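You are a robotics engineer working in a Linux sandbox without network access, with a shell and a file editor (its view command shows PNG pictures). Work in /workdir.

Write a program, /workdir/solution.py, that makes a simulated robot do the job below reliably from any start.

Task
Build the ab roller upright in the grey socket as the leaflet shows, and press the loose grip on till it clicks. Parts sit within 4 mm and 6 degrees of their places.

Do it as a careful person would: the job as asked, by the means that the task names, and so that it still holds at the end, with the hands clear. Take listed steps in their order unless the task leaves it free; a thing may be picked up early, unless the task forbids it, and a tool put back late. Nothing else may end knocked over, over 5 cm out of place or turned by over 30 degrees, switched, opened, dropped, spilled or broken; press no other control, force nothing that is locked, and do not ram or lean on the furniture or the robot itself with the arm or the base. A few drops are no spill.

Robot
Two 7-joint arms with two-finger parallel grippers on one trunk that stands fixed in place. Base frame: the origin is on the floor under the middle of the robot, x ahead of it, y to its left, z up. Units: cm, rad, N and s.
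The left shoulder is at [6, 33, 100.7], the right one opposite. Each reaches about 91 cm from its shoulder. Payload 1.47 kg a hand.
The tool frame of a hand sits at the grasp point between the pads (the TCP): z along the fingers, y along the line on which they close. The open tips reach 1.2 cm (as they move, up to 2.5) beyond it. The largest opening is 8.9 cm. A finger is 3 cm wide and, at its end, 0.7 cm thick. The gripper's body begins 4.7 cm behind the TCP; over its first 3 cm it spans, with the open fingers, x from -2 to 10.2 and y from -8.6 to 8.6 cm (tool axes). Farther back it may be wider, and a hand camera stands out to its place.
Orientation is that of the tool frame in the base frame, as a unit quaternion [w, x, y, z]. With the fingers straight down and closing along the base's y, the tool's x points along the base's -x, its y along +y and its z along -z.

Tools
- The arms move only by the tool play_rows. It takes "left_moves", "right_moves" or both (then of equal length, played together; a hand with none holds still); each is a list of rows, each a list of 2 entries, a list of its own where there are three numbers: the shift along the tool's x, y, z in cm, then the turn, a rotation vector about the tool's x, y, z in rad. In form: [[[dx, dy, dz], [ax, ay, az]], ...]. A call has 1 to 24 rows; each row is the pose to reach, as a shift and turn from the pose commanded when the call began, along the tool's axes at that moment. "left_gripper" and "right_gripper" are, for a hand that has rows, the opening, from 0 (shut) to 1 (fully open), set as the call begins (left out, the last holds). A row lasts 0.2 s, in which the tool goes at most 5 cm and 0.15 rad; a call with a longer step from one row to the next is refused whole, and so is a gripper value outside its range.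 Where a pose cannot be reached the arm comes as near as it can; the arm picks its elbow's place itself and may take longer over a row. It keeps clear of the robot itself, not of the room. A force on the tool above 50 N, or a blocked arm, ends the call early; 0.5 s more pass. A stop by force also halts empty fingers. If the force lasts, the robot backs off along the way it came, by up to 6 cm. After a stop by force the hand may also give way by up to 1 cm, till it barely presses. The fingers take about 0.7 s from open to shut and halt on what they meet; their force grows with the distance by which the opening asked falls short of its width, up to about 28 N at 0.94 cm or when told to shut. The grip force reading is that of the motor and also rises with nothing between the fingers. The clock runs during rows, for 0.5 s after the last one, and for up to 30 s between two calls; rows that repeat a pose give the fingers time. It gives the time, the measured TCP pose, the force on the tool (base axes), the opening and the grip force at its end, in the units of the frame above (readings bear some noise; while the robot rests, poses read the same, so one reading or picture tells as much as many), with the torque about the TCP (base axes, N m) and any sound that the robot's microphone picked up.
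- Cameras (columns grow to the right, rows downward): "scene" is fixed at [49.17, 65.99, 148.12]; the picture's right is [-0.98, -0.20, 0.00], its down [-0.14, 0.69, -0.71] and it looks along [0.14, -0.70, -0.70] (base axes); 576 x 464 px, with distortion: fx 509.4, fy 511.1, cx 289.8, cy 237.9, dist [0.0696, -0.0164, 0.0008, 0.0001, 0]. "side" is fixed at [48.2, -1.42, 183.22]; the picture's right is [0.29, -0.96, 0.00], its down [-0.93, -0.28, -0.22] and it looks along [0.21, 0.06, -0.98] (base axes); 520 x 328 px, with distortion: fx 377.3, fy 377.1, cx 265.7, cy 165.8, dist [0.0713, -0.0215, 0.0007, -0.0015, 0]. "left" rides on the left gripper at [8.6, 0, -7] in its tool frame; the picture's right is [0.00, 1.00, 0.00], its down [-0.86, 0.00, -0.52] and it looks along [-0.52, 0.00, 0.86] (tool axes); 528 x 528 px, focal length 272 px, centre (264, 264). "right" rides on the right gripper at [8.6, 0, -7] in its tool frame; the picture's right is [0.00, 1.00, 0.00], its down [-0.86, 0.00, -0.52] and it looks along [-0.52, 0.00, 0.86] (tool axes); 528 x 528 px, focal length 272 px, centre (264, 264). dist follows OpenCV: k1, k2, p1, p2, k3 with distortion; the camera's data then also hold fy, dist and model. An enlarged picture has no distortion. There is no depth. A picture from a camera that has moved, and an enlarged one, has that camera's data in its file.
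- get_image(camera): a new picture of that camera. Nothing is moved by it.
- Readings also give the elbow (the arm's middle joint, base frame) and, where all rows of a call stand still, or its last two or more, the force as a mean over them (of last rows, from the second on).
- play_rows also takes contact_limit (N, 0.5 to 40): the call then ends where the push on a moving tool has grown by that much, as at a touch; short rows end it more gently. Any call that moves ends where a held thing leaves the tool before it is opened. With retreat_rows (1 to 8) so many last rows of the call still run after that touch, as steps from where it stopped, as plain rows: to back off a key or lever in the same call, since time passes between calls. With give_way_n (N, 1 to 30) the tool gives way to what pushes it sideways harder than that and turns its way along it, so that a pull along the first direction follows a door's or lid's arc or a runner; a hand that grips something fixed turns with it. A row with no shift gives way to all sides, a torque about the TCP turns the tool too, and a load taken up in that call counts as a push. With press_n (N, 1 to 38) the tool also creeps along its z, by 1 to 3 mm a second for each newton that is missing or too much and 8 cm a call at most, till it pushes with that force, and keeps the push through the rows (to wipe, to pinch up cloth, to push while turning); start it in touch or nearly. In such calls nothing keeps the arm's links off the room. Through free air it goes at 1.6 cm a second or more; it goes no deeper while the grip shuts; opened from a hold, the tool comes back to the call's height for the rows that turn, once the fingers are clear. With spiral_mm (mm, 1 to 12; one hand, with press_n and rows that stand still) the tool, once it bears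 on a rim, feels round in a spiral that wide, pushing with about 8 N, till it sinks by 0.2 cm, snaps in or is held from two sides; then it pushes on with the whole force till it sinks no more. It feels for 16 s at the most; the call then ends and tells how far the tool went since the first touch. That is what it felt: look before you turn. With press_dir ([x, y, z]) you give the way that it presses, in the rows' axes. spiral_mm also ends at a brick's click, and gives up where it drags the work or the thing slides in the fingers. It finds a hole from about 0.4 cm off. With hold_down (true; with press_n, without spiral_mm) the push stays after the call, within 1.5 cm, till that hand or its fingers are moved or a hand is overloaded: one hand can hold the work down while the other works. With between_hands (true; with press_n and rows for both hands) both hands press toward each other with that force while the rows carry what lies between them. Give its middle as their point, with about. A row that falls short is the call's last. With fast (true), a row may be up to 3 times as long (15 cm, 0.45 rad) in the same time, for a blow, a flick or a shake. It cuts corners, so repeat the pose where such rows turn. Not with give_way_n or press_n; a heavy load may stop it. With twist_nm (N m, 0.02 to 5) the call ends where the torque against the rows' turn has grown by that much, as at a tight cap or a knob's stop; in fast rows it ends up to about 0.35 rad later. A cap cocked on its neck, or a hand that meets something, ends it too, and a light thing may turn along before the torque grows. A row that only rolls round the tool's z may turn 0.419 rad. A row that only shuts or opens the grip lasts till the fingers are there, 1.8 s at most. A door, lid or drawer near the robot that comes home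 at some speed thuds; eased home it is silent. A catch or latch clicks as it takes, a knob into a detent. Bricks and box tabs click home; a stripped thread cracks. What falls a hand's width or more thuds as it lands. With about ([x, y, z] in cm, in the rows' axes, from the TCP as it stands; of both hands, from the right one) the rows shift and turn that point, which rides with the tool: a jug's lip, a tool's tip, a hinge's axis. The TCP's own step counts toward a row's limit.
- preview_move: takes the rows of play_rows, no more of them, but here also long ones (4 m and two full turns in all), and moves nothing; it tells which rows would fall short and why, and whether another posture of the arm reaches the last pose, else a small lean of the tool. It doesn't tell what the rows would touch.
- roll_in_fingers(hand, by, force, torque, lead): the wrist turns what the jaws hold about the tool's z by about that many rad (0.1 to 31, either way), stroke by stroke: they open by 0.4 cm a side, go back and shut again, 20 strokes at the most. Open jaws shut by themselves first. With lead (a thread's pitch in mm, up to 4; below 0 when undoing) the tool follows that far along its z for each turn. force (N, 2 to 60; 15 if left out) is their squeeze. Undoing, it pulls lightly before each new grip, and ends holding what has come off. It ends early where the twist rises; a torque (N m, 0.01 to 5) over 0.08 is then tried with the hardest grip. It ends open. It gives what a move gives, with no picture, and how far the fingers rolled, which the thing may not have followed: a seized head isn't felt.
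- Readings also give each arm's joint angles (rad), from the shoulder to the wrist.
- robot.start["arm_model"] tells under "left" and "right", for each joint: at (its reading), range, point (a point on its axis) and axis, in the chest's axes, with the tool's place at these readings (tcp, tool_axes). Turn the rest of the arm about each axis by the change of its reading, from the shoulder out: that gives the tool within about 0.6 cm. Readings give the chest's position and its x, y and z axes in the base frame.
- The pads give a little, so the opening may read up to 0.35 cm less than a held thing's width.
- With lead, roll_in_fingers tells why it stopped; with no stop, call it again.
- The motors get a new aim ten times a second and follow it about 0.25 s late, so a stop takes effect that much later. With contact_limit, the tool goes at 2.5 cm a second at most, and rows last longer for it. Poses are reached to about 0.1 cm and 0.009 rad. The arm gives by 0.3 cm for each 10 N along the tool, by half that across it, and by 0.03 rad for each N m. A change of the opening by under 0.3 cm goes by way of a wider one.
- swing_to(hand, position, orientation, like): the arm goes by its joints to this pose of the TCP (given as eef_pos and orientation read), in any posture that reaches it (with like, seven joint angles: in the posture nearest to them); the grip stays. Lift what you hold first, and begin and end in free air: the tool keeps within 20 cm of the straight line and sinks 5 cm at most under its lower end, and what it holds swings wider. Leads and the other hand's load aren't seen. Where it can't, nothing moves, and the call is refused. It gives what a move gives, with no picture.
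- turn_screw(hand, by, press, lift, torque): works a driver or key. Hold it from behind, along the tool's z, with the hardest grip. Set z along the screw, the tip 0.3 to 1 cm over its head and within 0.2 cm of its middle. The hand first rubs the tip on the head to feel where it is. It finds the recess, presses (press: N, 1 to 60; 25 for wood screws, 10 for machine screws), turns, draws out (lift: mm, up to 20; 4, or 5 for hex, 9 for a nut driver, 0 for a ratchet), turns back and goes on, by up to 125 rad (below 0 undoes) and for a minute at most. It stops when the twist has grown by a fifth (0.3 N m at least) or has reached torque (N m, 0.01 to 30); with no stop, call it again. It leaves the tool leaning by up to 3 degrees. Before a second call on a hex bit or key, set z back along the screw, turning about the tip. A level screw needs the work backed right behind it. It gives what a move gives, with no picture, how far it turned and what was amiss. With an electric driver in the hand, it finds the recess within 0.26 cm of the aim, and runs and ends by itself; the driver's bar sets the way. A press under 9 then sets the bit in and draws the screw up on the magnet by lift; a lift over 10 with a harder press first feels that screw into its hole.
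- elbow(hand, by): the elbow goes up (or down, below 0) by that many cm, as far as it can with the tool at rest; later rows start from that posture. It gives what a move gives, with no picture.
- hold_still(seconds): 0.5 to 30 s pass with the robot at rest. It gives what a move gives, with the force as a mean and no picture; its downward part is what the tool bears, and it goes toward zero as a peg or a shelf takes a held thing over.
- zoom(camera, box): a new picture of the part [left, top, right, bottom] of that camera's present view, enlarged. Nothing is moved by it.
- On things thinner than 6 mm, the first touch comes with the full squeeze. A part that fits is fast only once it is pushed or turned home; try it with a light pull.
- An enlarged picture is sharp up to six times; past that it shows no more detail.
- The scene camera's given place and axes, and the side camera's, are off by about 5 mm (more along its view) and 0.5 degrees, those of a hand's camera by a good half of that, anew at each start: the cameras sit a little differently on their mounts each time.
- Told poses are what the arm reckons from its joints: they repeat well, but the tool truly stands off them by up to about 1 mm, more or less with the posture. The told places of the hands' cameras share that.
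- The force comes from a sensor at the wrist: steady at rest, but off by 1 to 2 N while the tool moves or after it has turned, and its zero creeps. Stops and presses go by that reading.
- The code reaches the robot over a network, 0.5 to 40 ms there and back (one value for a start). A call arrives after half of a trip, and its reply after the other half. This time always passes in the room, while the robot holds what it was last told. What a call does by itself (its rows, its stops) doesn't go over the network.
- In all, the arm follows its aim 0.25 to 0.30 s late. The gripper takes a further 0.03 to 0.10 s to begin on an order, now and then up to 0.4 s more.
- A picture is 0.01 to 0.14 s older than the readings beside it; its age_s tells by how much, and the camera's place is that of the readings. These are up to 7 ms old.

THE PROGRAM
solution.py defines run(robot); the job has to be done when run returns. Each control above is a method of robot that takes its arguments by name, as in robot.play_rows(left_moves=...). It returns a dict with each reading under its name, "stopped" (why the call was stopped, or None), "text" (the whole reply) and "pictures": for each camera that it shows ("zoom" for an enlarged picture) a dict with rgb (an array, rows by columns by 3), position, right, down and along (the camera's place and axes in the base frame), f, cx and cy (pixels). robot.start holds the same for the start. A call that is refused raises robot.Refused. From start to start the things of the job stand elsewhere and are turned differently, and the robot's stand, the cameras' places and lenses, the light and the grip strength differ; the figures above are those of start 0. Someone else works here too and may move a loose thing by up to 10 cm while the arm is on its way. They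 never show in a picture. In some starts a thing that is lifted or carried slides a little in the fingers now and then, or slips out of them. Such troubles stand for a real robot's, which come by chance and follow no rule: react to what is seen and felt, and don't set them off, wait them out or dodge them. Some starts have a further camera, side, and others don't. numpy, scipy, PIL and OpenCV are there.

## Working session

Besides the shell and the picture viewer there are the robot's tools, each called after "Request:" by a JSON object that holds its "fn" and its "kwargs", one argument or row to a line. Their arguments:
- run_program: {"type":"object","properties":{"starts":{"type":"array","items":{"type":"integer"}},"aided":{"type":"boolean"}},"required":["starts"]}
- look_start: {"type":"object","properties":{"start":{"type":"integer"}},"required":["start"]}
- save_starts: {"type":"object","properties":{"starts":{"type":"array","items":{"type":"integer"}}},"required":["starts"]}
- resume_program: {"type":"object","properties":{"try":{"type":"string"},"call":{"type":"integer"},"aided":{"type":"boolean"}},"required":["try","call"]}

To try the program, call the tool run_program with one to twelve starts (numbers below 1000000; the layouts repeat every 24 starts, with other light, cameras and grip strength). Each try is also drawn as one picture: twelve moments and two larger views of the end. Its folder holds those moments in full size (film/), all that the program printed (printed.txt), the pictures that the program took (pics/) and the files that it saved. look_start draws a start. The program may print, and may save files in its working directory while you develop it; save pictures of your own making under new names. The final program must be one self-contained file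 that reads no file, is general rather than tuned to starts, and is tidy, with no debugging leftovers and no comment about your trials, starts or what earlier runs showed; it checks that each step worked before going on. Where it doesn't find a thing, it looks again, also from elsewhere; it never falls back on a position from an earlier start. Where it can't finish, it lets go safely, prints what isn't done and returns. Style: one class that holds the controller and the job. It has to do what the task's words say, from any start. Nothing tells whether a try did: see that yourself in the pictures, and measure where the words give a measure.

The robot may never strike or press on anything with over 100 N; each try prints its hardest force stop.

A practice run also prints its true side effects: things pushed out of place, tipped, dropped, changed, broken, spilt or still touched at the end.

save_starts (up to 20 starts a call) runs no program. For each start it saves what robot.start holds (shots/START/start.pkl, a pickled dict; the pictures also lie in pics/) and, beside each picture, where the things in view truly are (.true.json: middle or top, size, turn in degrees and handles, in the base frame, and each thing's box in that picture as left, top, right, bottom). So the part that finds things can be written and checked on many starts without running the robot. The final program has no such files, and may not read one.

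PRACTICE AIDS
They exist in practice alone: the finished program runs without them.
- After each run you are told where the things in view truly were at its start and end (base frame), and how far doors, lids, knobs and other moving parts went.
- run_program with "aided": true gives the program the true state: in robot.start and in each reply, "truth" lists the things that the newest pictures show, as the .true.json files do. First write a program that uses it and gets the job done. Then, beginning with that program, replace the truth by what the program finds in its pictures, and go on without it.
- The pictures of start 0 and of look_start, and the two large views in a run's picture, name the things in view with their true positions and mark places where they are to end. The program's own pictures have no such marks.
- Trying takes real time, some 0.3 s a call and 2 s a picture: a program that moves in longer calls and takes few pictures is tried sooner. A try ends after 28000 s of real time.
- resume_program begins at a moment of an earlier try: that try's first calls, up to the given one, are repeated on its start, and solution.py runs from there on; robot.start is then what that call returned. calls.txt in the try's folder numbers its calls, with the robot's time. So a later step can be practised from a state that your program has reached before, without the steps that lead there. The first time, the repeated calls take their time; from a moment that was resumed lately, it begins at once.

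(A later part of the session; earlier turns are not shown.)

Request:
{"fn": "run_program", "kwargs": {
  "starts": [8,9,14,15,16,17,18,19],
  "aided": true
}}

```text
start 8: the program ran to its end; ended at 665 s after 418 calls; force stops 0; side effects: roller grip on the floor; picture: runs/012_start8/film.png
truly, at the start (base frame, cm): roller axle middle [55.9, 11.1, 77.5], turned 10.0 degrees; spacer ring middle [61.0, -21.8, 74.5], turned -24.0 degrees; roller wheel middle [74.8, 20.1, 75.5], turned -123.0 degrees; roller wheel middle [76.1, -27.1, 75.5], turned -28.0 degrees; spacer ring middle [59.6, -31.4, 74.5], turned -72.0 degrees; roller grip middle [53.8, -42.2, 79.2], turned -104.0 degrees; axle rest middle [55.6, 13.1, 75.7], turned -80.0 degrees
truly, at the end (base frame, cm): roller axle middle [71.0, -6.0, 88.5], turned -26.0 degrees; spacer ring middle [71.0, -5.9, 86.5], turned -25.0 degrees; roller wheel middle [71.0, -6.0, 91.5], turned -162.0 degrees; roller wheel middle [71.0, -6.0, 88.5], turned -17.0 degrees; spacer ring middle [71.0, -5.9, 93.5], turned -51.0 degrees; roller grip middle [-28.7, -53.5, 1.8], turned 109.0 degrees; axle rest middle [55.7, 13.1, 75.7], turned -80.0 degrees
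                                                                                                                                                                                                                                                                                                                                                                                                                                                                                                                                                                                                                                                                                                                                                                                                                                                                                                                                                                                                                                                                                                                                                                                                                                                                                                                                                                                                                                                                                                                                                                                                                                                                                                                                                                                                                                                                                                                                                                                                                                                                                                                                                                                                                                                                                                                                                                                                                                                                                                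                                                                                                end

start 9: the program ran to its end; ended at 312 s after 179 calls; force stops 0; side effects: none; picture: runs/012_start9/film.png
truly, at the start (base frame, cm): roller axle middle [54.8, 15.7, 77.5], turned 6.0 degrees; spacer ring middle [53.9, -12.4, 74.5], turned -62.0 degrees; roller wheel middle [76.0, 19.0, 75.5], turned -153.0 degrees; roller wheel middle [74.5, -23.7, 75.5], turned -64.0 degrees; spacer ring middle [52.5, -25.2, 74.5], turned -40.0 degrees; roller grip middle [63.9, -44.4, 79.2], turned -62.0 degrees; axle rest middle [54.6, 17.7, 75.7], turned -84.0 degrees
truly, at the end (base frame, cm): roller axle middle [71.1, -6.0, 88.5], turned -27.0 degrees; spacer ring middle [71.0, -6.0, 86.5], turned -63.0 degrees; roller wheel middle [71.1, -6.0, 91.5], turned -163.0 degrees; roller wheel middle [71.1, -6.0, 88.5], turned -89.0 degrees; spacer ring middle [71.0, -6.0, 93.5], turned -26.0 degrees; roller grip middle [71.1, -6.0, 99.3], turned -28.0 degrees; axle rest middle [54.7, 17.7, 75.7], turned -84.0 degrees
                                                                                                                                                                                                                                                                                                                                                                                                                                                                                                                                                                                                                                                                                                                                                                                                                                                                                                                                                                                                                                                                                                                                                                                                                                                                               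                                                                                                                                                                                                                                                                                                                                                                                                                                                                                                                                                                                                                                                                                                                                                                                                                                                                                                                                                                                                                                                                                                                                                                                                                                                                                                                 end

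start 14: the program ran to its end; ended at 329 s after 183 calls; force stops 0; side effects: none; picture: runs/012_start14/film.png
truly, at the start (base frame, cm): roller axle middle [57.1, 12.3, 77.5], turned -14.0 degrees; spacer ring middle [57.2, -10.6, 74.5], turned -32.0 degrees; roller wheel middle [74.9, 23.0, 75.5], turned -176.0 degrees; roller wheel middle [73.3, -25.4, 75.5], turned -60.0 degrees; spacer ring middle [57.1, -21.1, 74.5], turned -73.0 degrees; roller grip middle [67.8, -46.5, 79.2], turned -98.0 degrees; axle rest middle [57.6, 14.3, 75.7], turned -104.0 degrees
truly, at the end (base frame, cm): roller axle middle [71.0, -6.0, 88.5], turned -26.0 degrees; spacer ring middle [71.1, -6.0, 86.5], turned -33.0 degrees; roller wheel middle [71.1, -6.0, 91.5], turned -161.0 degrees; roller wheel middle [71.0, -6.1, 88.5], turned -19.0 degrees; spacer ring middle [71.0, -6.0, 93.5], turned -63.0 degrees; roller grip middle [71.0, -6.0, 99.3], turned -63.0 degrees; axle rest middle [57.6, 14.3, 75.7], turned -104.0 degrees
                                                                                                                                                                                                                                                                                                                                                                                                                                                                                                                                                                                                                                                                                                                                                                                                                                                                                                                                                                                                                                                                                                                                                                                                                                                                                                                                                                              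                                                                                                                                                                                                                                                                                                                                                                                                                                                                                                                                                                                                                                                                                                                                                                                                                                                                                                                                                                                                                                                                                                                                                                                                                  end

start 15: the program ran to its end; ended at 361 s after 198 calls; force stops 0; side effects: none; picture: runs/012_start15/film.png
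truly, at the start (base frame, cm): roller axle middle [54.9, 19.4, 77.5], turned -1.0 degrees; spacer ring middle [53.2, -22.1, 74.5], turned -48.0 degrees; roller wheel middle [73.5, 13.3, 75.5], turned -173.0 degrees; roller wheel middle [74.2, -24.0, 75.5], turned -45.0 degrees; spacer ring middle [53.3, -31.5, 74.5], turned -38.0 degrees; roller grip middle [68.2, -40.7, 79.2], turned -55.0 degrees; axle rest middle [55.0, 21.4, 75.7], turned -91.0 degrees
truly, at the end (base frame, cm): roller axle middle [71.0, -6.0, 88.5], turned -26.0 degrees; spacer ring middle [71.0, -6.1, 86.5], turned -43.0 degrees; roller wheel middle [71.0, -6.0, 91.5], turned -161.0 degrees; roller wheel middle [71.0, -6.1, 88.5], turned -19.0 degrees; spacer ring middle [71.0, -6.1, 93.5], turned -23.0 degrees; roller grip middle [71.0, -6.0, 99.3], turned -24.0 degrees; axle rest middle [55.0, 21.4, 75.7], turned -91.0 degrees
                                                                                                                                                                                                                                                                                                                                                                                                                                                                                                                                                                                                                                                                                                                                                                                                                                                                                                                                                                                                                                                                                                                                                                                                                                                                                                                                                                                                                                                                                                                             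                                                                                                                                                                                                                                                                                                                                                                                                                                                                                                                                                                                                                                                                                                                                                                                                                                                                                                                                                                                                                                                                   end

start 16: the program ran to its end; ended at 362 s after 198 calls; force stops 0; side effects: none; picture: runs/012_start16/film.png
truly, at the start (base frame, cm): roller axle middle [55.4, 14.9, 77.5], turned 5.0 degrees; spacer ring middle [55.1, -14.5, 74.5], turned -24.0 degrees; roller wheel middle [72.0, 15.2, 75.5], turned -169.0 degrees; roller wheel middle [77.5, -25.1, 75.5], turned -19.0 degrees; spacer ring middle [61.7, -19.6, 74.5], turned -5.0 degrees; roller grip middle [55.7, -39.2, 79.2], turned -101.0 degrees; axle rest middle [55.3, 17.0, 75.7], turned -85.0 degrees
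truly, at the end (base frame, cm): roller axle middle [71.0, -6.0, 88.5], turned -22.0 degrees; spacer ring middle [71.0, -6.1, 93.5], turned -23.0 degrees; roller wheel middle [71.0, -6.0, 91.5], turned -162.0 degrees; roller wheel middle [70.9, -6.0, 88.5], turned -18.0 degrees; spacer ring middle [71.0, -6.0, 86.5], turned 6.0 degrees; roller grip middle [71.0, -6.0, 99.3], turned -70.0 degrees; axle rest middle [55.3, 17.0, 75.7], turned -85.0 degrees
                                                                                                                                                                                                                                                                                                                                                                                                                                                                                                                                                                                                                                                                                                                                                                                                                                                                                                                                                                                                                                                                                                                                                                                                                                                                                                                                                                                                                                                                                                                                                                                                                                                                                                                                                                                                                                                                                                                                                                                                                   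                                                                                                                                                                                                                                                                                                                                                                                                                                                                                                                                                                             end

start 17: the program ran to its end; ended at 365 s after 209 calls; force stops 0; side effects: none; picture: runs/012_start17/film.png
truly, at the start (base frame, cm): roller axle middle [57.3, 17.9, 77.5], turned 5.0 degrees; spacer ring middle [55.9, -23.1, 74.5], turned -34.0 degrees; roller wheel middle [73.2, 22.6, 75.5], turned -159.0 degrees; roller wheel middle [76.4, -30.0, 75.5], turned -29.0 degrees; spacer ring middle [53.0, -32.3, 74.5], turned -45.0 degrees; roller grip middle [60.4, -38.3, 79.2], turned -120.0 degrees; axle rest middle [57.2, 19.9, 75.7], turned -85.0 degrees
truly, at the end (base frame, cm): roller axle middle [71.0, -6.0, 88.5], turned -23.0 degrees; spacer ring middle [70.9, -6.0, 86.5], turned -23.0 degrees; roller wheel middle [71.1, -6.0, 91.5], turned -161.0 degrees; roller wheel middle [71.1, -6.0, 88.5], turned -18.0 degrees; spacer ring middle [71.1, -5.9, 93.5], turned -23.0 degrees; roller grip middle [71.0, -6.0, 99.3], turned 121.0 degrees; axle rest middle [57.2, 20.0, 75.7], turned -85.0 degrees
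                                                                                                                                                                                                                                                                                                                                                                                                                                                                                                                                                                                                                                                                                                                                                                                                                                                                                                                                                                                                                                                                                                                                                                                                                                                                                                                                                                                                                                                                                                                                                                                                                                                                                                                                                                                                                                                                                                                                                                                                                                                                                                                                                                                                                                                                                                                                                                                                                                                                                                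                                                                                                end

start 18: the program ran to its end; ended at 335 s after 182 calls; force stops 0; side effects: none; picture: runs/012_start18/film.png
truly, at the start (base frame, cm): roller axle middle [56.4, 22.3, 77.5], turned -9.0 degrees; spacer ring middle [53.5, -22.0, 74.5], turned -52.0 degrees; roller wheel middle [76.7, 25.6, 75.5], turned -163.0 degrees; roller wheel middle [73.7, -27.1, 75.5], turned -22.0 degrees; spacer ring middle [56.2, -29.8, 74.5], turned -40.0 degrees; roller grip middle [69.2, -44.7, 79.2], turned -116.0 degrees; axle rest middle [56.8, 24.3, 75.7], turned -99.0 degrees
truly, at the end (base frame, cm): roller axle middle [71.0, -6.0, 88.5], turned -26.0 degrees; spacer ring middle [71.0, -6.0, 86.5], turned -47.0 degrees; roller wheel middle [71.0, -6.1, 91.5], turned -162.0 degrees; roller wheel middle [71.0, -6.0, 88.5], turned -17.0 degrees; spacer ring middle [71.0, -6.0, 93.5], turned -21.0 degrees; roller grip middle [71.0, -6.0, 99.3], turned -82.0 degrees; axle rest middle [56.7, 24.3, 75.7], turned -99.0 degrees
                                                                                                                                                                                                                                                                                                                                                                                                                                                                                                                                                                                                                                                                                                                                                                                                                                                                                                                                                                                                                                                                                                                                                                                                                                                                           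                                                                                                                                                                                                                                                                                                                                                                                                                                                                                                                                                                                                                                                                                                                                                                                                                                                                                                                                                                                                                                                                                                                                                                                                                                                                                                                     end

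start 19: the program ran to its end; ended at 319 s after 178 calls; force stops 0; side effects: none; picture: runs/012_start19/film.png
truly, at the start (base frame, cm): roller axle middle [55.5, 22.7, 77.5], turned -3.0 degrees; spacer ring middle [59.3, -20.3, 74.5], turned -25.0 degrees; roller wheel middle [71.2, 16.1, 75.5], turned -171.0 degrees; roller wheel middle [76.0, -22.0, 75.5], turned -29.0 degrees; spacer ring middle [59.7, -28.4, 74.5], turned -67.0 degrees; roller grip middle [57.9, -38.8, 79.2], turned -55.0 degrees; axle rest middle [55.7, 24.8, 75.7], turned -93.0 degrees
truly, at the end (base frame, cm): roller axle middle [71.0, -6.0, 88.5], turned -27.0 degrees; spacer ring middle [71.0, -6.0, 86.5], turned -18.0 degrees; roller wheel middle [71.0, -6.0, 91.5], turned -162.0 degrees; roller wheel middle [71.0, -6.0, 88.5], turned -18.0 degrees; spacer ring middle [71.0, -5.9, 93.5], turned -50.0 degrees; roller grip middle [71.0, -6.0, 99.3], turned -27.0 degrees; axle rest middle [55.6, 24.8, 75.7], turned -93.0 degrees
                                                                                                                                                                                                                                                                                                                                                                                                                                                                                                                                                                                                                                                                                                                                                                                                                                                                                                                                                                                                                                                                                                                                                                                                                                                                                                                                                                                 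                                                                                                                                                                                                                                                                                                                                                                                                                                                                                                                                                                                                                                                                                                                                                                                                                                                                                                                                                                                                                                                                                                                                                                                                               end
```

```bash
cd /workdir && python dev/sum.py 012
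```

```text
012_start8 | #55 ring SLIP at [64.2, -16.58, 84.71] | #154 ring slid [-0.4  0.   0. ] tilt 1 in travel<thread | #179 grip SLIP at [60.52, -30.15, 90.48] | #180 grip heard thud, thud, thud, thud | Trouble: no loose grip is to be seen. | Trouble: no loose grip is to be seen. | Trouble: no loose grip is to be seen. | Trouble: no loose grip is to be seen. | Trouble: no loose grip is to be seen. | Trouble: no loose grip is to be seen. | Trouble: no loose grip is to be seen. | Trouble: no loose grip is to be seen. | Trouble: no loose grip is to be seen. | Not done: grip not built in.
012_start9 | Done
012_start14 | #36 axle thread STOP in row 10 (left hand): touch; the | Done
012_start15 | #138 ring SLIP at [61.94, -23.93, 81.6] | Done
012_start16 | #35 axle thread STOP in row 12 (left hand): touch; the | #113 wheel SLIP at [70.68, 22.07, 101.37] | Done
012_start17 | Trouble: the wheel is no longer where it was. | #175 grip SLIP at [65.29, -23.94, 86.35] | #192 grip slid [0.5 0.  1.9] tilt 65 in travel<thread | Done
012_start18 | Done
012_start19 | Done
```

```bash
cd /workdir && sed -n 1,420p dev/main.py
```

```text
"""Builds the ab roller in its socket: axle, ring, two wheels, ring, and the loose grip.

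Lengths are in cm and angles in rad. A pose is a 4 x 4 matrix. A part's frame has its origin in
the middle of the face that is lowest in the finished roller, its z along the axle and, for a
wheel, its x along a spoke. The hands work leaning forward with the camera on top, so that the
axle passes in front of the gripper and the camera looks down on what the fingers hold.
"""
from contextlib import suppress
from itertools import chain, product
from types import SimpleNamespace as Bag

import cv2
import numpy as np
from numpy.linalg import inv, norm
from scipy.spatial import cKDTree
from scipy.spatial.transform import Rotation

UP = np.array([0.0, 0.0, 1.0])
SIDE = {"left": 1, "right": -1}
OTHER = {"left": "right", "right": "left"}
TABLE = Bag(z=74.0, front=48.0, back=89.0, right=-66.0, left=55.0)   # up to the leaflet
WIDEST = 8.9

# The parts. A profile is the (radius, height) polygon of what shows the part's colour.
GRIP_PROFILE = [(0, 0), (2.08, 0), (2.08, 0.4), (1.49, 0.4), (1.49, 10.1), (1.2, 10.5), (0, 10.5)]
KINDS = {
    "socket": Bag(colour="grey", height=5.0, size=2.7, profile=[(0, 0), (2.7, 0), (2.7, 5), (0, 5)]),
    "axle": Bag(colour="red", height=10.5, size=6.0, width=1.6, opening=5.0,
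                profile=[(r, 10.5 - z) for r, z in reversed(GRIP_PROFILE)]),
    "ring": Bag(colour="yellow", height=1.0, size=2.0, width=3.8, opening=5.2,
                profile=[(1.0, 0), (1.85, 0), (1.9, 0.05), (1.9, 0.95), (1.85, 1), (1.0, 1),
                         (0.85, 0.85), (0.85, 0.15)]),
    "wheel": Bag(colour="blue", height=3.0, size=8.0, width=1.7, opening=3.6),
    "grip": Bag(colour="red", height=10.5, size=6.0, width=3.0, opening=6.0, profile=GRIP_PROFILE),
}
STEPS = ("axle", "ring", "wheel", "wheel", "ring", "grip")
DISCS = ("ring", "wheel")
AXLE_LENGTH = 26.1
PLATE_HEIGHT = 1.5
SPOKE_PITCH = 2 * np.pi / 5
ROD_BOX = np.array([[(-0.75, -0.75, 10.7), (0.75, 0.75, AXLE_LENGTH)]])
SOCKET_BOX = np.array([[(-2.4, -2.4, -1), (2.4, 2.4, 5)]])
TRIES = 10

# The hand camera as drawn (columns: right, down, along, place), and the edges of one wide open
# finger that it sees in outline (start, end, outward), in the tool frame.
MOUNT = np.array([[0, -0.8561, -0.5168, 8.6], [1, 0, 0, 0], [0, -0.5168, 0.8561, -7.0], [0, 0, 0, 1]])
CAMERA_LEAN = 0.543
FINGER_EDGES = np.array([[(1.61, 5.12, -0.1), (1.61, 5.12, 0.6), (0, 1, 0)],
                         [(-0.95, 4.435, 1.025), (1.05, 4.435, 1.025), (0, -1, 1)],
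                         [(-1.41, 4.436, -2.2), (-1.41, 4.436, 0.5), (-1, -1, 0)],
                         [(1.44, 4.7, 1.115), (1.44, 5.0, 1.115), (0, 0, 1)],
                         [(0.84, 5.796, -2.2), (0.84, 5.796, -0.8), (0, 1, 0)]])


# ---------------------------------------------------------------- poses

def unit(v):
    v = np.asarray(v, float)
    return v / np.maximum(norm(v, axis=-1, keepdims=True), 1e-9)


def rotation(vector):
    return cv2.Rodrigues(np.asarray(vector, float))[0]


def rotation_vector(matrix):
    return Rotation.from_matrix(matrix[:3, :3]).as_rotvec()


def wrap(angle, period=2 * np.pi):
    return (angle + period / 2) % period - period / 2


def heading(angle):
    angle = np.asarray(angle, float)
    return np.stack([np.cos(angle), np.sin(angle), 0 * angle], -1)


def azimuth(v):
    return np.arctan2(v[1], v[0])


def make_pose(at, axes=np.eye(3)):
    pose = np.eye(4)
    pose[:3, :3], pose[:3, 3] = axes, at
    return pose


def carry(pose, points):
    return np.asarray(points, float) @ pose[:3, :3].T + pose[:3, 3]


def shifted(pose, by):
    return make_pose(pose[:3, 3] + by, pose[:3, :3])


def turned(pose, vector, about):
    spin = rotation(vector)
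    return make_pose(about + spin @ (pose[:3, 3] - about), spin @ pose[:3, :3])


def distance(a, b):
    return norm(a[:3, 3] - b[:3, 3])


def slant(pose):
    """The angle between a pose's z and straight up."""
    return np.arccos(np.clip(pose[2, 2], -1, 1))


def leaning(toward, lean):
    """Tool axes, camera on top, with the fingers leaning from straight down toward an azimuth."""
    z = heading(toward) * np.sin(lean) - UP * np.cos(lean)
    x = heading(toward) * np.cos(lean) + UP * np.sin(lean)
    return np.c_[x, np.cross(z, x), z]


def between(poses, step, turn=0.11):
    """Poses along straight legs through the given ones, without the first."""
    out = []
    for a, b in zip(poses, poses[1:]):
        shift, spin = b[:3, 3] - a[:3, 3], rotation_vector(inv(a) @ b)
        count = int(np.ceil(max(norm(shift) / step, norm(spin) / turn, 1)))
        out += [make_pose(a[:3, 3] + shift * s, a[:3, :3] @ rotation(spin * s))
                for s in np.arange(1, count + 1) / count]
    return out


# ---------------------------------------------------------------- arm and shapes

def forward(arm, joints):
    """The tool's pose, and a point and the axis of each joint."""
    link, points, axes = make_pose(arm.base), [], []
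    for point, axis, angle in zip(arm.point, arm.axis, joints - arm.at):
        points.append(carry(link, point))
        axes.append(link[:3, :3] @ axis)
        spin = rotation(axis * angle)
        link = link @ make_pose(point - spin @ point, spin)
    return link @ arm.tool, np.array(points), np.array(axes)


def inverse(arm, pose, joints=None):
    """Joint angles for a pose, near the given ones or else with the elbow up; None if out of reach."""
    tidy_rounds = 25 if joints is None else 0
    joints = np.array([0, 0.2, 0, 2.0, 0, 0.3, 0] if joints is None else joints, float)
    for i in range(tidy_rounds + 20):
        tool, points, axes = forward(arm, joints)
        error = np.r_[(pose - tool)[:3, 3] / 30, rotation_vector(pose[:3, :3] @ tool[:3, :3].T)]
        if i >= tidy_rounds and norm(error) < 2e-3:
            return joints
        jacobian = np.r_[np.cross(axes, tool[:3, 3] - points).T / 30, axes.T]
        solve = jacobian.T @ inv(jacobian @ jacobian.T + 1e-3 * np.eye(6))
        change = solve @ error
        if i < tidy_rounds:
            change -= (np.eye(7) - solve @ jacobian) @ (joints * [0, 0, 0.4, 0, 0.1, 0, 0])
        change *= min(1, 0.4 / (np.abs(change).max() + 1e-9))
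        joints = np.clip(joints + change, arm.range[:, 0] + 0.06, arm.range[:, 1] - 0.06)
    return None


def fingertip(opening):
    """How far the fingertips reach beyond the grasp point."""
    return np.sqrt(5.5 ** 2 - (opening / 2 - 0.9) ** 2) - 3.05


def hand_boxes(opening):
    """The hand as boxes (low corner, high corner) in the tool frame; the first two are the pads."""
    finger = np.array([[(-1.5, 0, -4.1), (1.5, 0.7, 0)], [(-0.8, 0.2, -5.2), (0.8, 1.4, -0.9)],
                       [(-1.3, 0.2, -7.5), (1.3, 3.0, -4.4)], [(-0.7, 3.0, -10), (0.7, 5.1, -5.9)]])
    finger += (0, opening / 2, fingertip(opening))
    both = np.stack([finger, np.sort(finger * (1, -1, 1), axis=1)], 1).reshape(-1, 2, 3)
    body = [[(-2.5, -5.1, -8.4), (2.5, 5.1, -4.8)], [(-3.8, -5.3, -19), (3.8, 5.3, -8.4)],
            [(-5.6, -2.2, -12.1), (-3.2, 2.2, -8.4)], [(7.5, -1.4, -10), (9.8, 1.4, -6.8)],
            [(3.0, -1.4, -13), (10.9, 1.4, -8.4)]]
    return np.concatenate([both, body])


def box_corners(boxes):
    return np.concatenate([boxes[:, pick, (0, 1, 2)] for pick in product((0, 1), repeat=3)])


def box_distance(boxes, points):
    """The least distance from any of the points to any of the boxes, below 0 inside."""
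    if len(points) == 0:
        return np.inf
    out = np.maximum(boxes[:, None, 0] - points, points - boxes[:, None, 1])
    return (norm(out.clip(0), axis=-1) + out.max(-1).clip(None, 0)).min()


def behind_boxes(boxes, eye, points):
    """Which points the boxes hide from the eye."""
    way = points - eye
    way[np.abs(way) < 1e-9] = 1e-9
    ends = (boxes[:, :, None] + np.array([-0.12, 0.12])[:, None, None] - eye) / way
    enter, leave = ends.min(1).max(-1), ends.max(1).min(-1)
    return ((enter < leave) & (enter < 1) & (enter > 0)).any(0)


def segment_distance(a, b, points):
    along = ((points - a) @ (b - a) / ((b - a) @ (b - a))).clip(0, 1)
    return norm(points - a - along[:, None] * (b - a), axis=1)


def over_table(point):
    return TABLE.front - 3 < point[0] < TABLE.back + 2 and TABLE.right < point[1] < TABLE.left


def headroom(points):
    """The least room between the points and the table or the leaflet that slopes up behind it."""
    above = points[:, 2] - TABLE.z
    return np.minimum(above, (above + TABLE.back - points[:, 0]) / np.sqrt(2)).min()


def block(low, high):
    """Points that fill a box."""
    return np.array(list(product(*(np.linspace(a, b, int((b - a) / 0.8) + 2) for a, b in zip(low, high)))))


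def tube(radius, low, high):
    """Points on an upright cylinder."""
    rim = radius * heading(np.linspace(0, 2 * np.pi, int(radius * 10) + 4, endpoint=False))
    return np.concatenate([rim + z * UP for z in np.linspace(low, high, int((high - low) / 0.8) + 2)])


SURFACES = {
    "socket": np.r_[tube(2.7, 0, 5), tube(1.6, 4.9, 5), block((-7, -6, -PLATE_HEIGHT), (7, 6, 0))],
    "rest": np.r_[block((-10, -3, 0.5), (10, 3, 0.6)), block((-9.6, -2.5, 1), (-8.2, 2.5, 3.5)),
                  block((8.2, -2.5, 1), (9.6, 2.5, 3.5))],
    "axle": np.r_[tube(1.5, 0, 10), tube(2.1, 10.1, 10.5), tube(0.8, 10.5, AXLE_LENGTH)],
    "ring": np.r_[tube(1.9, 0, 1), tube(0.9, 0, 1)],
    "wheel": np.concatenate([tube(8, 0, 3), tube(6.5, 0, 3), tube(1.9, 0, 3)] + [
        block((1.9, -0.45, 0.4), (6.5, 0.45, 2.6)) @ rotation(UP * SPOKE_PITCH * i).T for i in range(5)]),
    "grip": np.r_[tube(2.1, 0, 0.4), tube(1.5, 0.4, 10.5), tube(0.6, 10.4, 10.5)],
}


def surface(part):
    return carry(part.pose, SURFACES[part.kind])


def flipped(part):
    """The part's pose, turned end over end about the middle of its colour."""
    return part.pose @ make_pose(KINDS[part.kind].height * UP, np.diag([1, -1, -1]))


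def middle(part):
    """The middle of what shows the part's colour."""
    return carry(part.pose, UP * KINDS[part.kind].height / 2)


def same_part(a, b):
    """Whether two sightings are too close together to be two parts."""
    return KINDS[a.kind].colour == KINDS[b.kind].colour and norm(middle(a) - middle(b)) < 1.4 * KINDS[a.kind].size


# ---------------------------------------------------------------- pictures

def make_view(picture, pose, gain):
    """A picture with its camera's pose and a mask for each colour of the job."""
    rgb = cv2.GaussianBlur(picture["rgb"] * np.float32(gain / 255), (0, 0), 0.7)
    hue, saturation, value = cv2.split(cv2.cvtColor(rgb, cv2.COLOR_RGB2HSV))
    value = value / np.percentile(value, 85)
    yellow = (hue > 39) & (hue < 66) & (saturation > 0.52) & (value > 0.2)
    wood = (hue > 20) & (hue < 48) & (saturation > 0.27) & (value > 0.2) & ~yellow
    masks = {"red": ((hue < 15) | (hue > 340)) & (saturation > 0.42) & (value > 0.18),
             "blue": (hue > 205) & (hue < 250) & (saturation > 0.4) & (value > 0.22),
             "yellow": yellow, "wood": wood, "grey": (value < 0.6) & ~wood, "black": value < 0.4}
    return Bag(rgb=rgb, masks=masks, pose=pose, eye=pose[:3, 3], f=picture["f"],
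               centre=np.array([picture["cx"], picture["cy"]]) - 0.5, screens=[])


def project(view, points):
    local = (points - view.pose[:3, 3]) @ view.pose[:3, :3]
    return view.centre + view.f * local[..., :2] / np.maximum(local[..., 2:], 0.1)


def on_level(view, pixels, z):
    """Where the rays of the pixels meet the height z."""
    flat = (np.asarray(pixels, float) - view.centre) / view.f
    rays = np.concatenate([flat, np.ones_like(flat[..., :1])], -1) @ view.pose[:3, :3].T
    return view.eye + rays * (z - view.eye[2]) / np.minimum(rays[..., 2:], -1e-3)


def sample(image, pixels):
    pixels = pixels.astype(np.float32)
    return cv2.remap(image, pixels[..., 0], pixels[..., 1], cv2.INTER_LINEAR, borderMode=cv2.BORDER_REPLICATE)


def shows(view, colour, pixels):
    return sample(view.masks[colour].view(np.uint8), pixels) > 0


def visible(view, points):
    """Which points lie in the picture and are not known to be hidden."""
    pixels = project(view, points)
    seen = ((pixels > 4) & (pixels < np.array(view.rgb.shape[1::-1]) - 5)).all(-1)
    for to_tool, boxes in view.screens:
        seen &= ~behind_boxes(boxes, carry(to_tool, view.eye), carry(to_tool, points))
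    return seen


def patches(view, mask, z, least):
    """The patches of a mask, laid on the height z, that cover at least so many cm2 of the table."""
    mask = cv2.morphologyEx(mask.view(np.uint8), cv2.MORPH_OPEN, np.ones((3, 3), np.uint8))
    count, labels, stats, _ = cv2.connectedComponentsWithStats(mask)
    for i in range(1, count):
        if stats[i, cv2.CC_STAT_AREA] > 25:
            points = on_level(view, np.argwhere(labels == i)[:, ::-1], z)
            depth = (points - view.eye) @ view.pose[:3, 2]
            area = (depth ** 3).sum() / (view.eye[2] - z) / view.f ** 2
            if area > least and over_table(points.mean(0)):
                yield points


def edge_normals(points, tangents, outward, eye):
    normals = unit(np.cross(tangents, eye - points))
    return normals * np.sign((normals * outward).sum(-1, keepdims=True))


def revolved_outline(profile, eye, glossy):
    """Points and outward normals on the outline of a profile turned about z, as the eye sees it.

    A glossy wall loses its colour at a grazing view, so its edge is left out.
    """
    profile = np.array(profile, float)
    sides = np.roll(profile, -1, 0) - profile
    faces = unit(np.c_[sides[:, 1], -sides[:, 0]])
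    around = heading(np.linspace(0, 2 * np.pi, 60, endpoint=False))
    points, normals = [], []
    for i, (radius, z) in enumerate(profile):
        if radius > 0:
            rim = radius * around + z * UP
            a, b = (face[0] * around + face[1] * UP for face in (faces[i - 1], faces[i]))
            facing_a, facing_b = (((eye - rim) * face).sum(1, keepdims=True) for face in (a, b))
            edge = (facing_a * facing_b < 0)[:, 0]
            if glossy:
                grazing = np.maximum(facing_a, facing_b)[:, 0] / norm(eye - rim, axis=1)
                wall = np.where(facing_a[:, 0] > 0, norm(sides[i - 1]), norm(sides[i]))
                edge &= (grazing > 0.5) | (grazing * wall < 0.05)
            points.append(rim[edge])
            normals.append(unit(a * np.abs(facing_b) + b * np.abs(facing_a))[edge])
        count = int(abs(sides[i, 1]) / 0.2)
        if count:
            cosine = (radius - faces[i, 1] * (eye[2] - z) / faces[i, 0]) / max(norm(eye[:2]), 1e-6)
            if abs(cosine) < 1:
                line = profile[i] + sides[i] * ((np.arange(count) + 0.5) / count)[:, None]
                for out in heading(azimuth(eye) + np.arccos(cosine) * np.array([-1, 1])):
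                    points.append(line[:, :1] * out + line[:, 1:] * UP)
                    normals.append(np.tile(faces[i, 0] * out + faces[i, 1] * UP, (count, 1)))
    points, normals = np.concatenate(points), np.concatenate(normals)
    size = profile.max(0) + 0.2
    solid = np.zeros((size[::-1] * 100).astype(int), np.uint8)
    cv2.fillPoly(solid, [np.round((profile + (0, 0.1)) * 100).astype(np.int32)], 1)
    steps = np.linspace(-1, 1, 121)[:, None] * np.hypot(2 * size[0], size[1])
    rays = (points + 0.04 * normals)[:, None] + steps * unit(eye - points)[:, None]
    free = ~sample(solid, np.stack([norm(rays[..., :2], axis=-1), rays[..., 2] + 0.1], -1) * 100).any(1)
    return points[free], normals[free]


def outline(kind, eye):
    """The outline of a part's colour, or of the open fingers, in its own frame."""
    if kind == "fingers":
        edges = np.repeat(np.r_[FINGER_EDGES, FINGER_EDGES * (1, -1, 1)], 12, axis=0)
        along = edges[:, 1] - edges[:, 0]
        points = edges[:, 0] + along * np.tile(np.linspace(0, 1, 12), 10)[:, None]
        return points, edge_normals(points, along, edges[:, 2], eye)
    if kind == "wheel":
        angles = np.linspace(0, 2 * np.pi, 150, endpoint=False)
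        rim, hub = heading(angles), heading(angles[np.abs(wrap(angles, SPOKE_PITCH)) > 0.35][::3])
        hub, face = hub[hub @ eye < 1.9], UP * np.sign(eye[2] - 1.5)
        points, out = np.r_[7.4 * rim + 1.3 * face, 1.9 * hub + 1.47 * face] + 1.5 * UP, np.r_[rim, hub]
        return points, edge_normals(points, np.cross(UP, out), out, eye)
    points, normals = revolved_outline(KINDS[kind].profile, eye, glossy=kind == "ring")
    if kind == "axle":
        free = ~behind_boxes(ROD_BOX, eye, points)
        return points[free], normals[free]
    return points, normals


def find_edges(view, colour, points, normals, reach):
    """How far along each normal the colour ends, whether it does, and the pixels in a cm there."""
    pixels = project(view, points)
    way = (project(view, points + 0.01 * normals) - pixels) / 0.01
    scale = np.maximum(norm(way, axis=1), 1e-3)
    way /= scale[:, None]
    span = int(np.clip(reach * np.median(scale), 3, 200)) + 2
    steps = np.arange(-span, span + 1)
    inside = shows(view, colour, pixels[:, None] + steps[:, None] * way[:, None])
    ends = inside[:, :-3] & inside[:, 1:-2] & ~inside[:, 2:-1] & ~inside[:, 3:]
    places = steps[1:-2] + 0.5
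    best = places[np.where(ends, np.abs(places), np.inf).argmin(1)]
    strip = sample(view.rgb, pixels[:, None] + (best[:, None] + np.arange(-3, 4))[..., None] * way[:, None])
    if colour not in ("black", "grey"):
        strip -= strip.mean(-1, keepdims=True)
    contrast = strip[:, 0] - strip[:, -1]
    share = np.einsum("nkc,nc->nk", strip - strip[:, -1:], contrast) / ((contrast ** 2).sum(1)[:, None] + 1e-6)
    best = best + np.clip(share.clip(0, 1).sum(1) - 3.5, -2, 2)
    return best / scale, ends.any(1), scale


def fit(views, kind, pose, shift=3.0, turn=0.5, frame=None, reach=1.0):
    """Fits an outline to the pictures, beginning at a pose.

    shift and turn tell how far off that pose may be, along and about the axes of frame (if left
    out: the base's axes, at the part's middle). The result's support is the share of the outline
    that was found, in the picture that agrees least.
    """
    colour = "black" if kind == "fingers" else KINDS[kind].colour
    if frame is None:
        frame = make_pose(middle(Bag(kind=kind, pose=pose)))
    prior = np.zeros((6, 6))
    prior[:3, :3], prior[3:, 3:] = (frame[:3, :3] / np.square(s) @ frame[:3, :3].T for s in (shift, turn))
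    pivot, total = frame[:3, 3], np.zeros(6)
    for search in np.geomspace(reach, 0.12, 10):
        rows, tried = [], []
        for i, view in enumerate(views):
            points, normals = outline(kind, carry(inv(pose), view.eye))
            points, normals = carry(pose, points), normals @ pose[:3, :3].T
            seen = visible(view, points)
```

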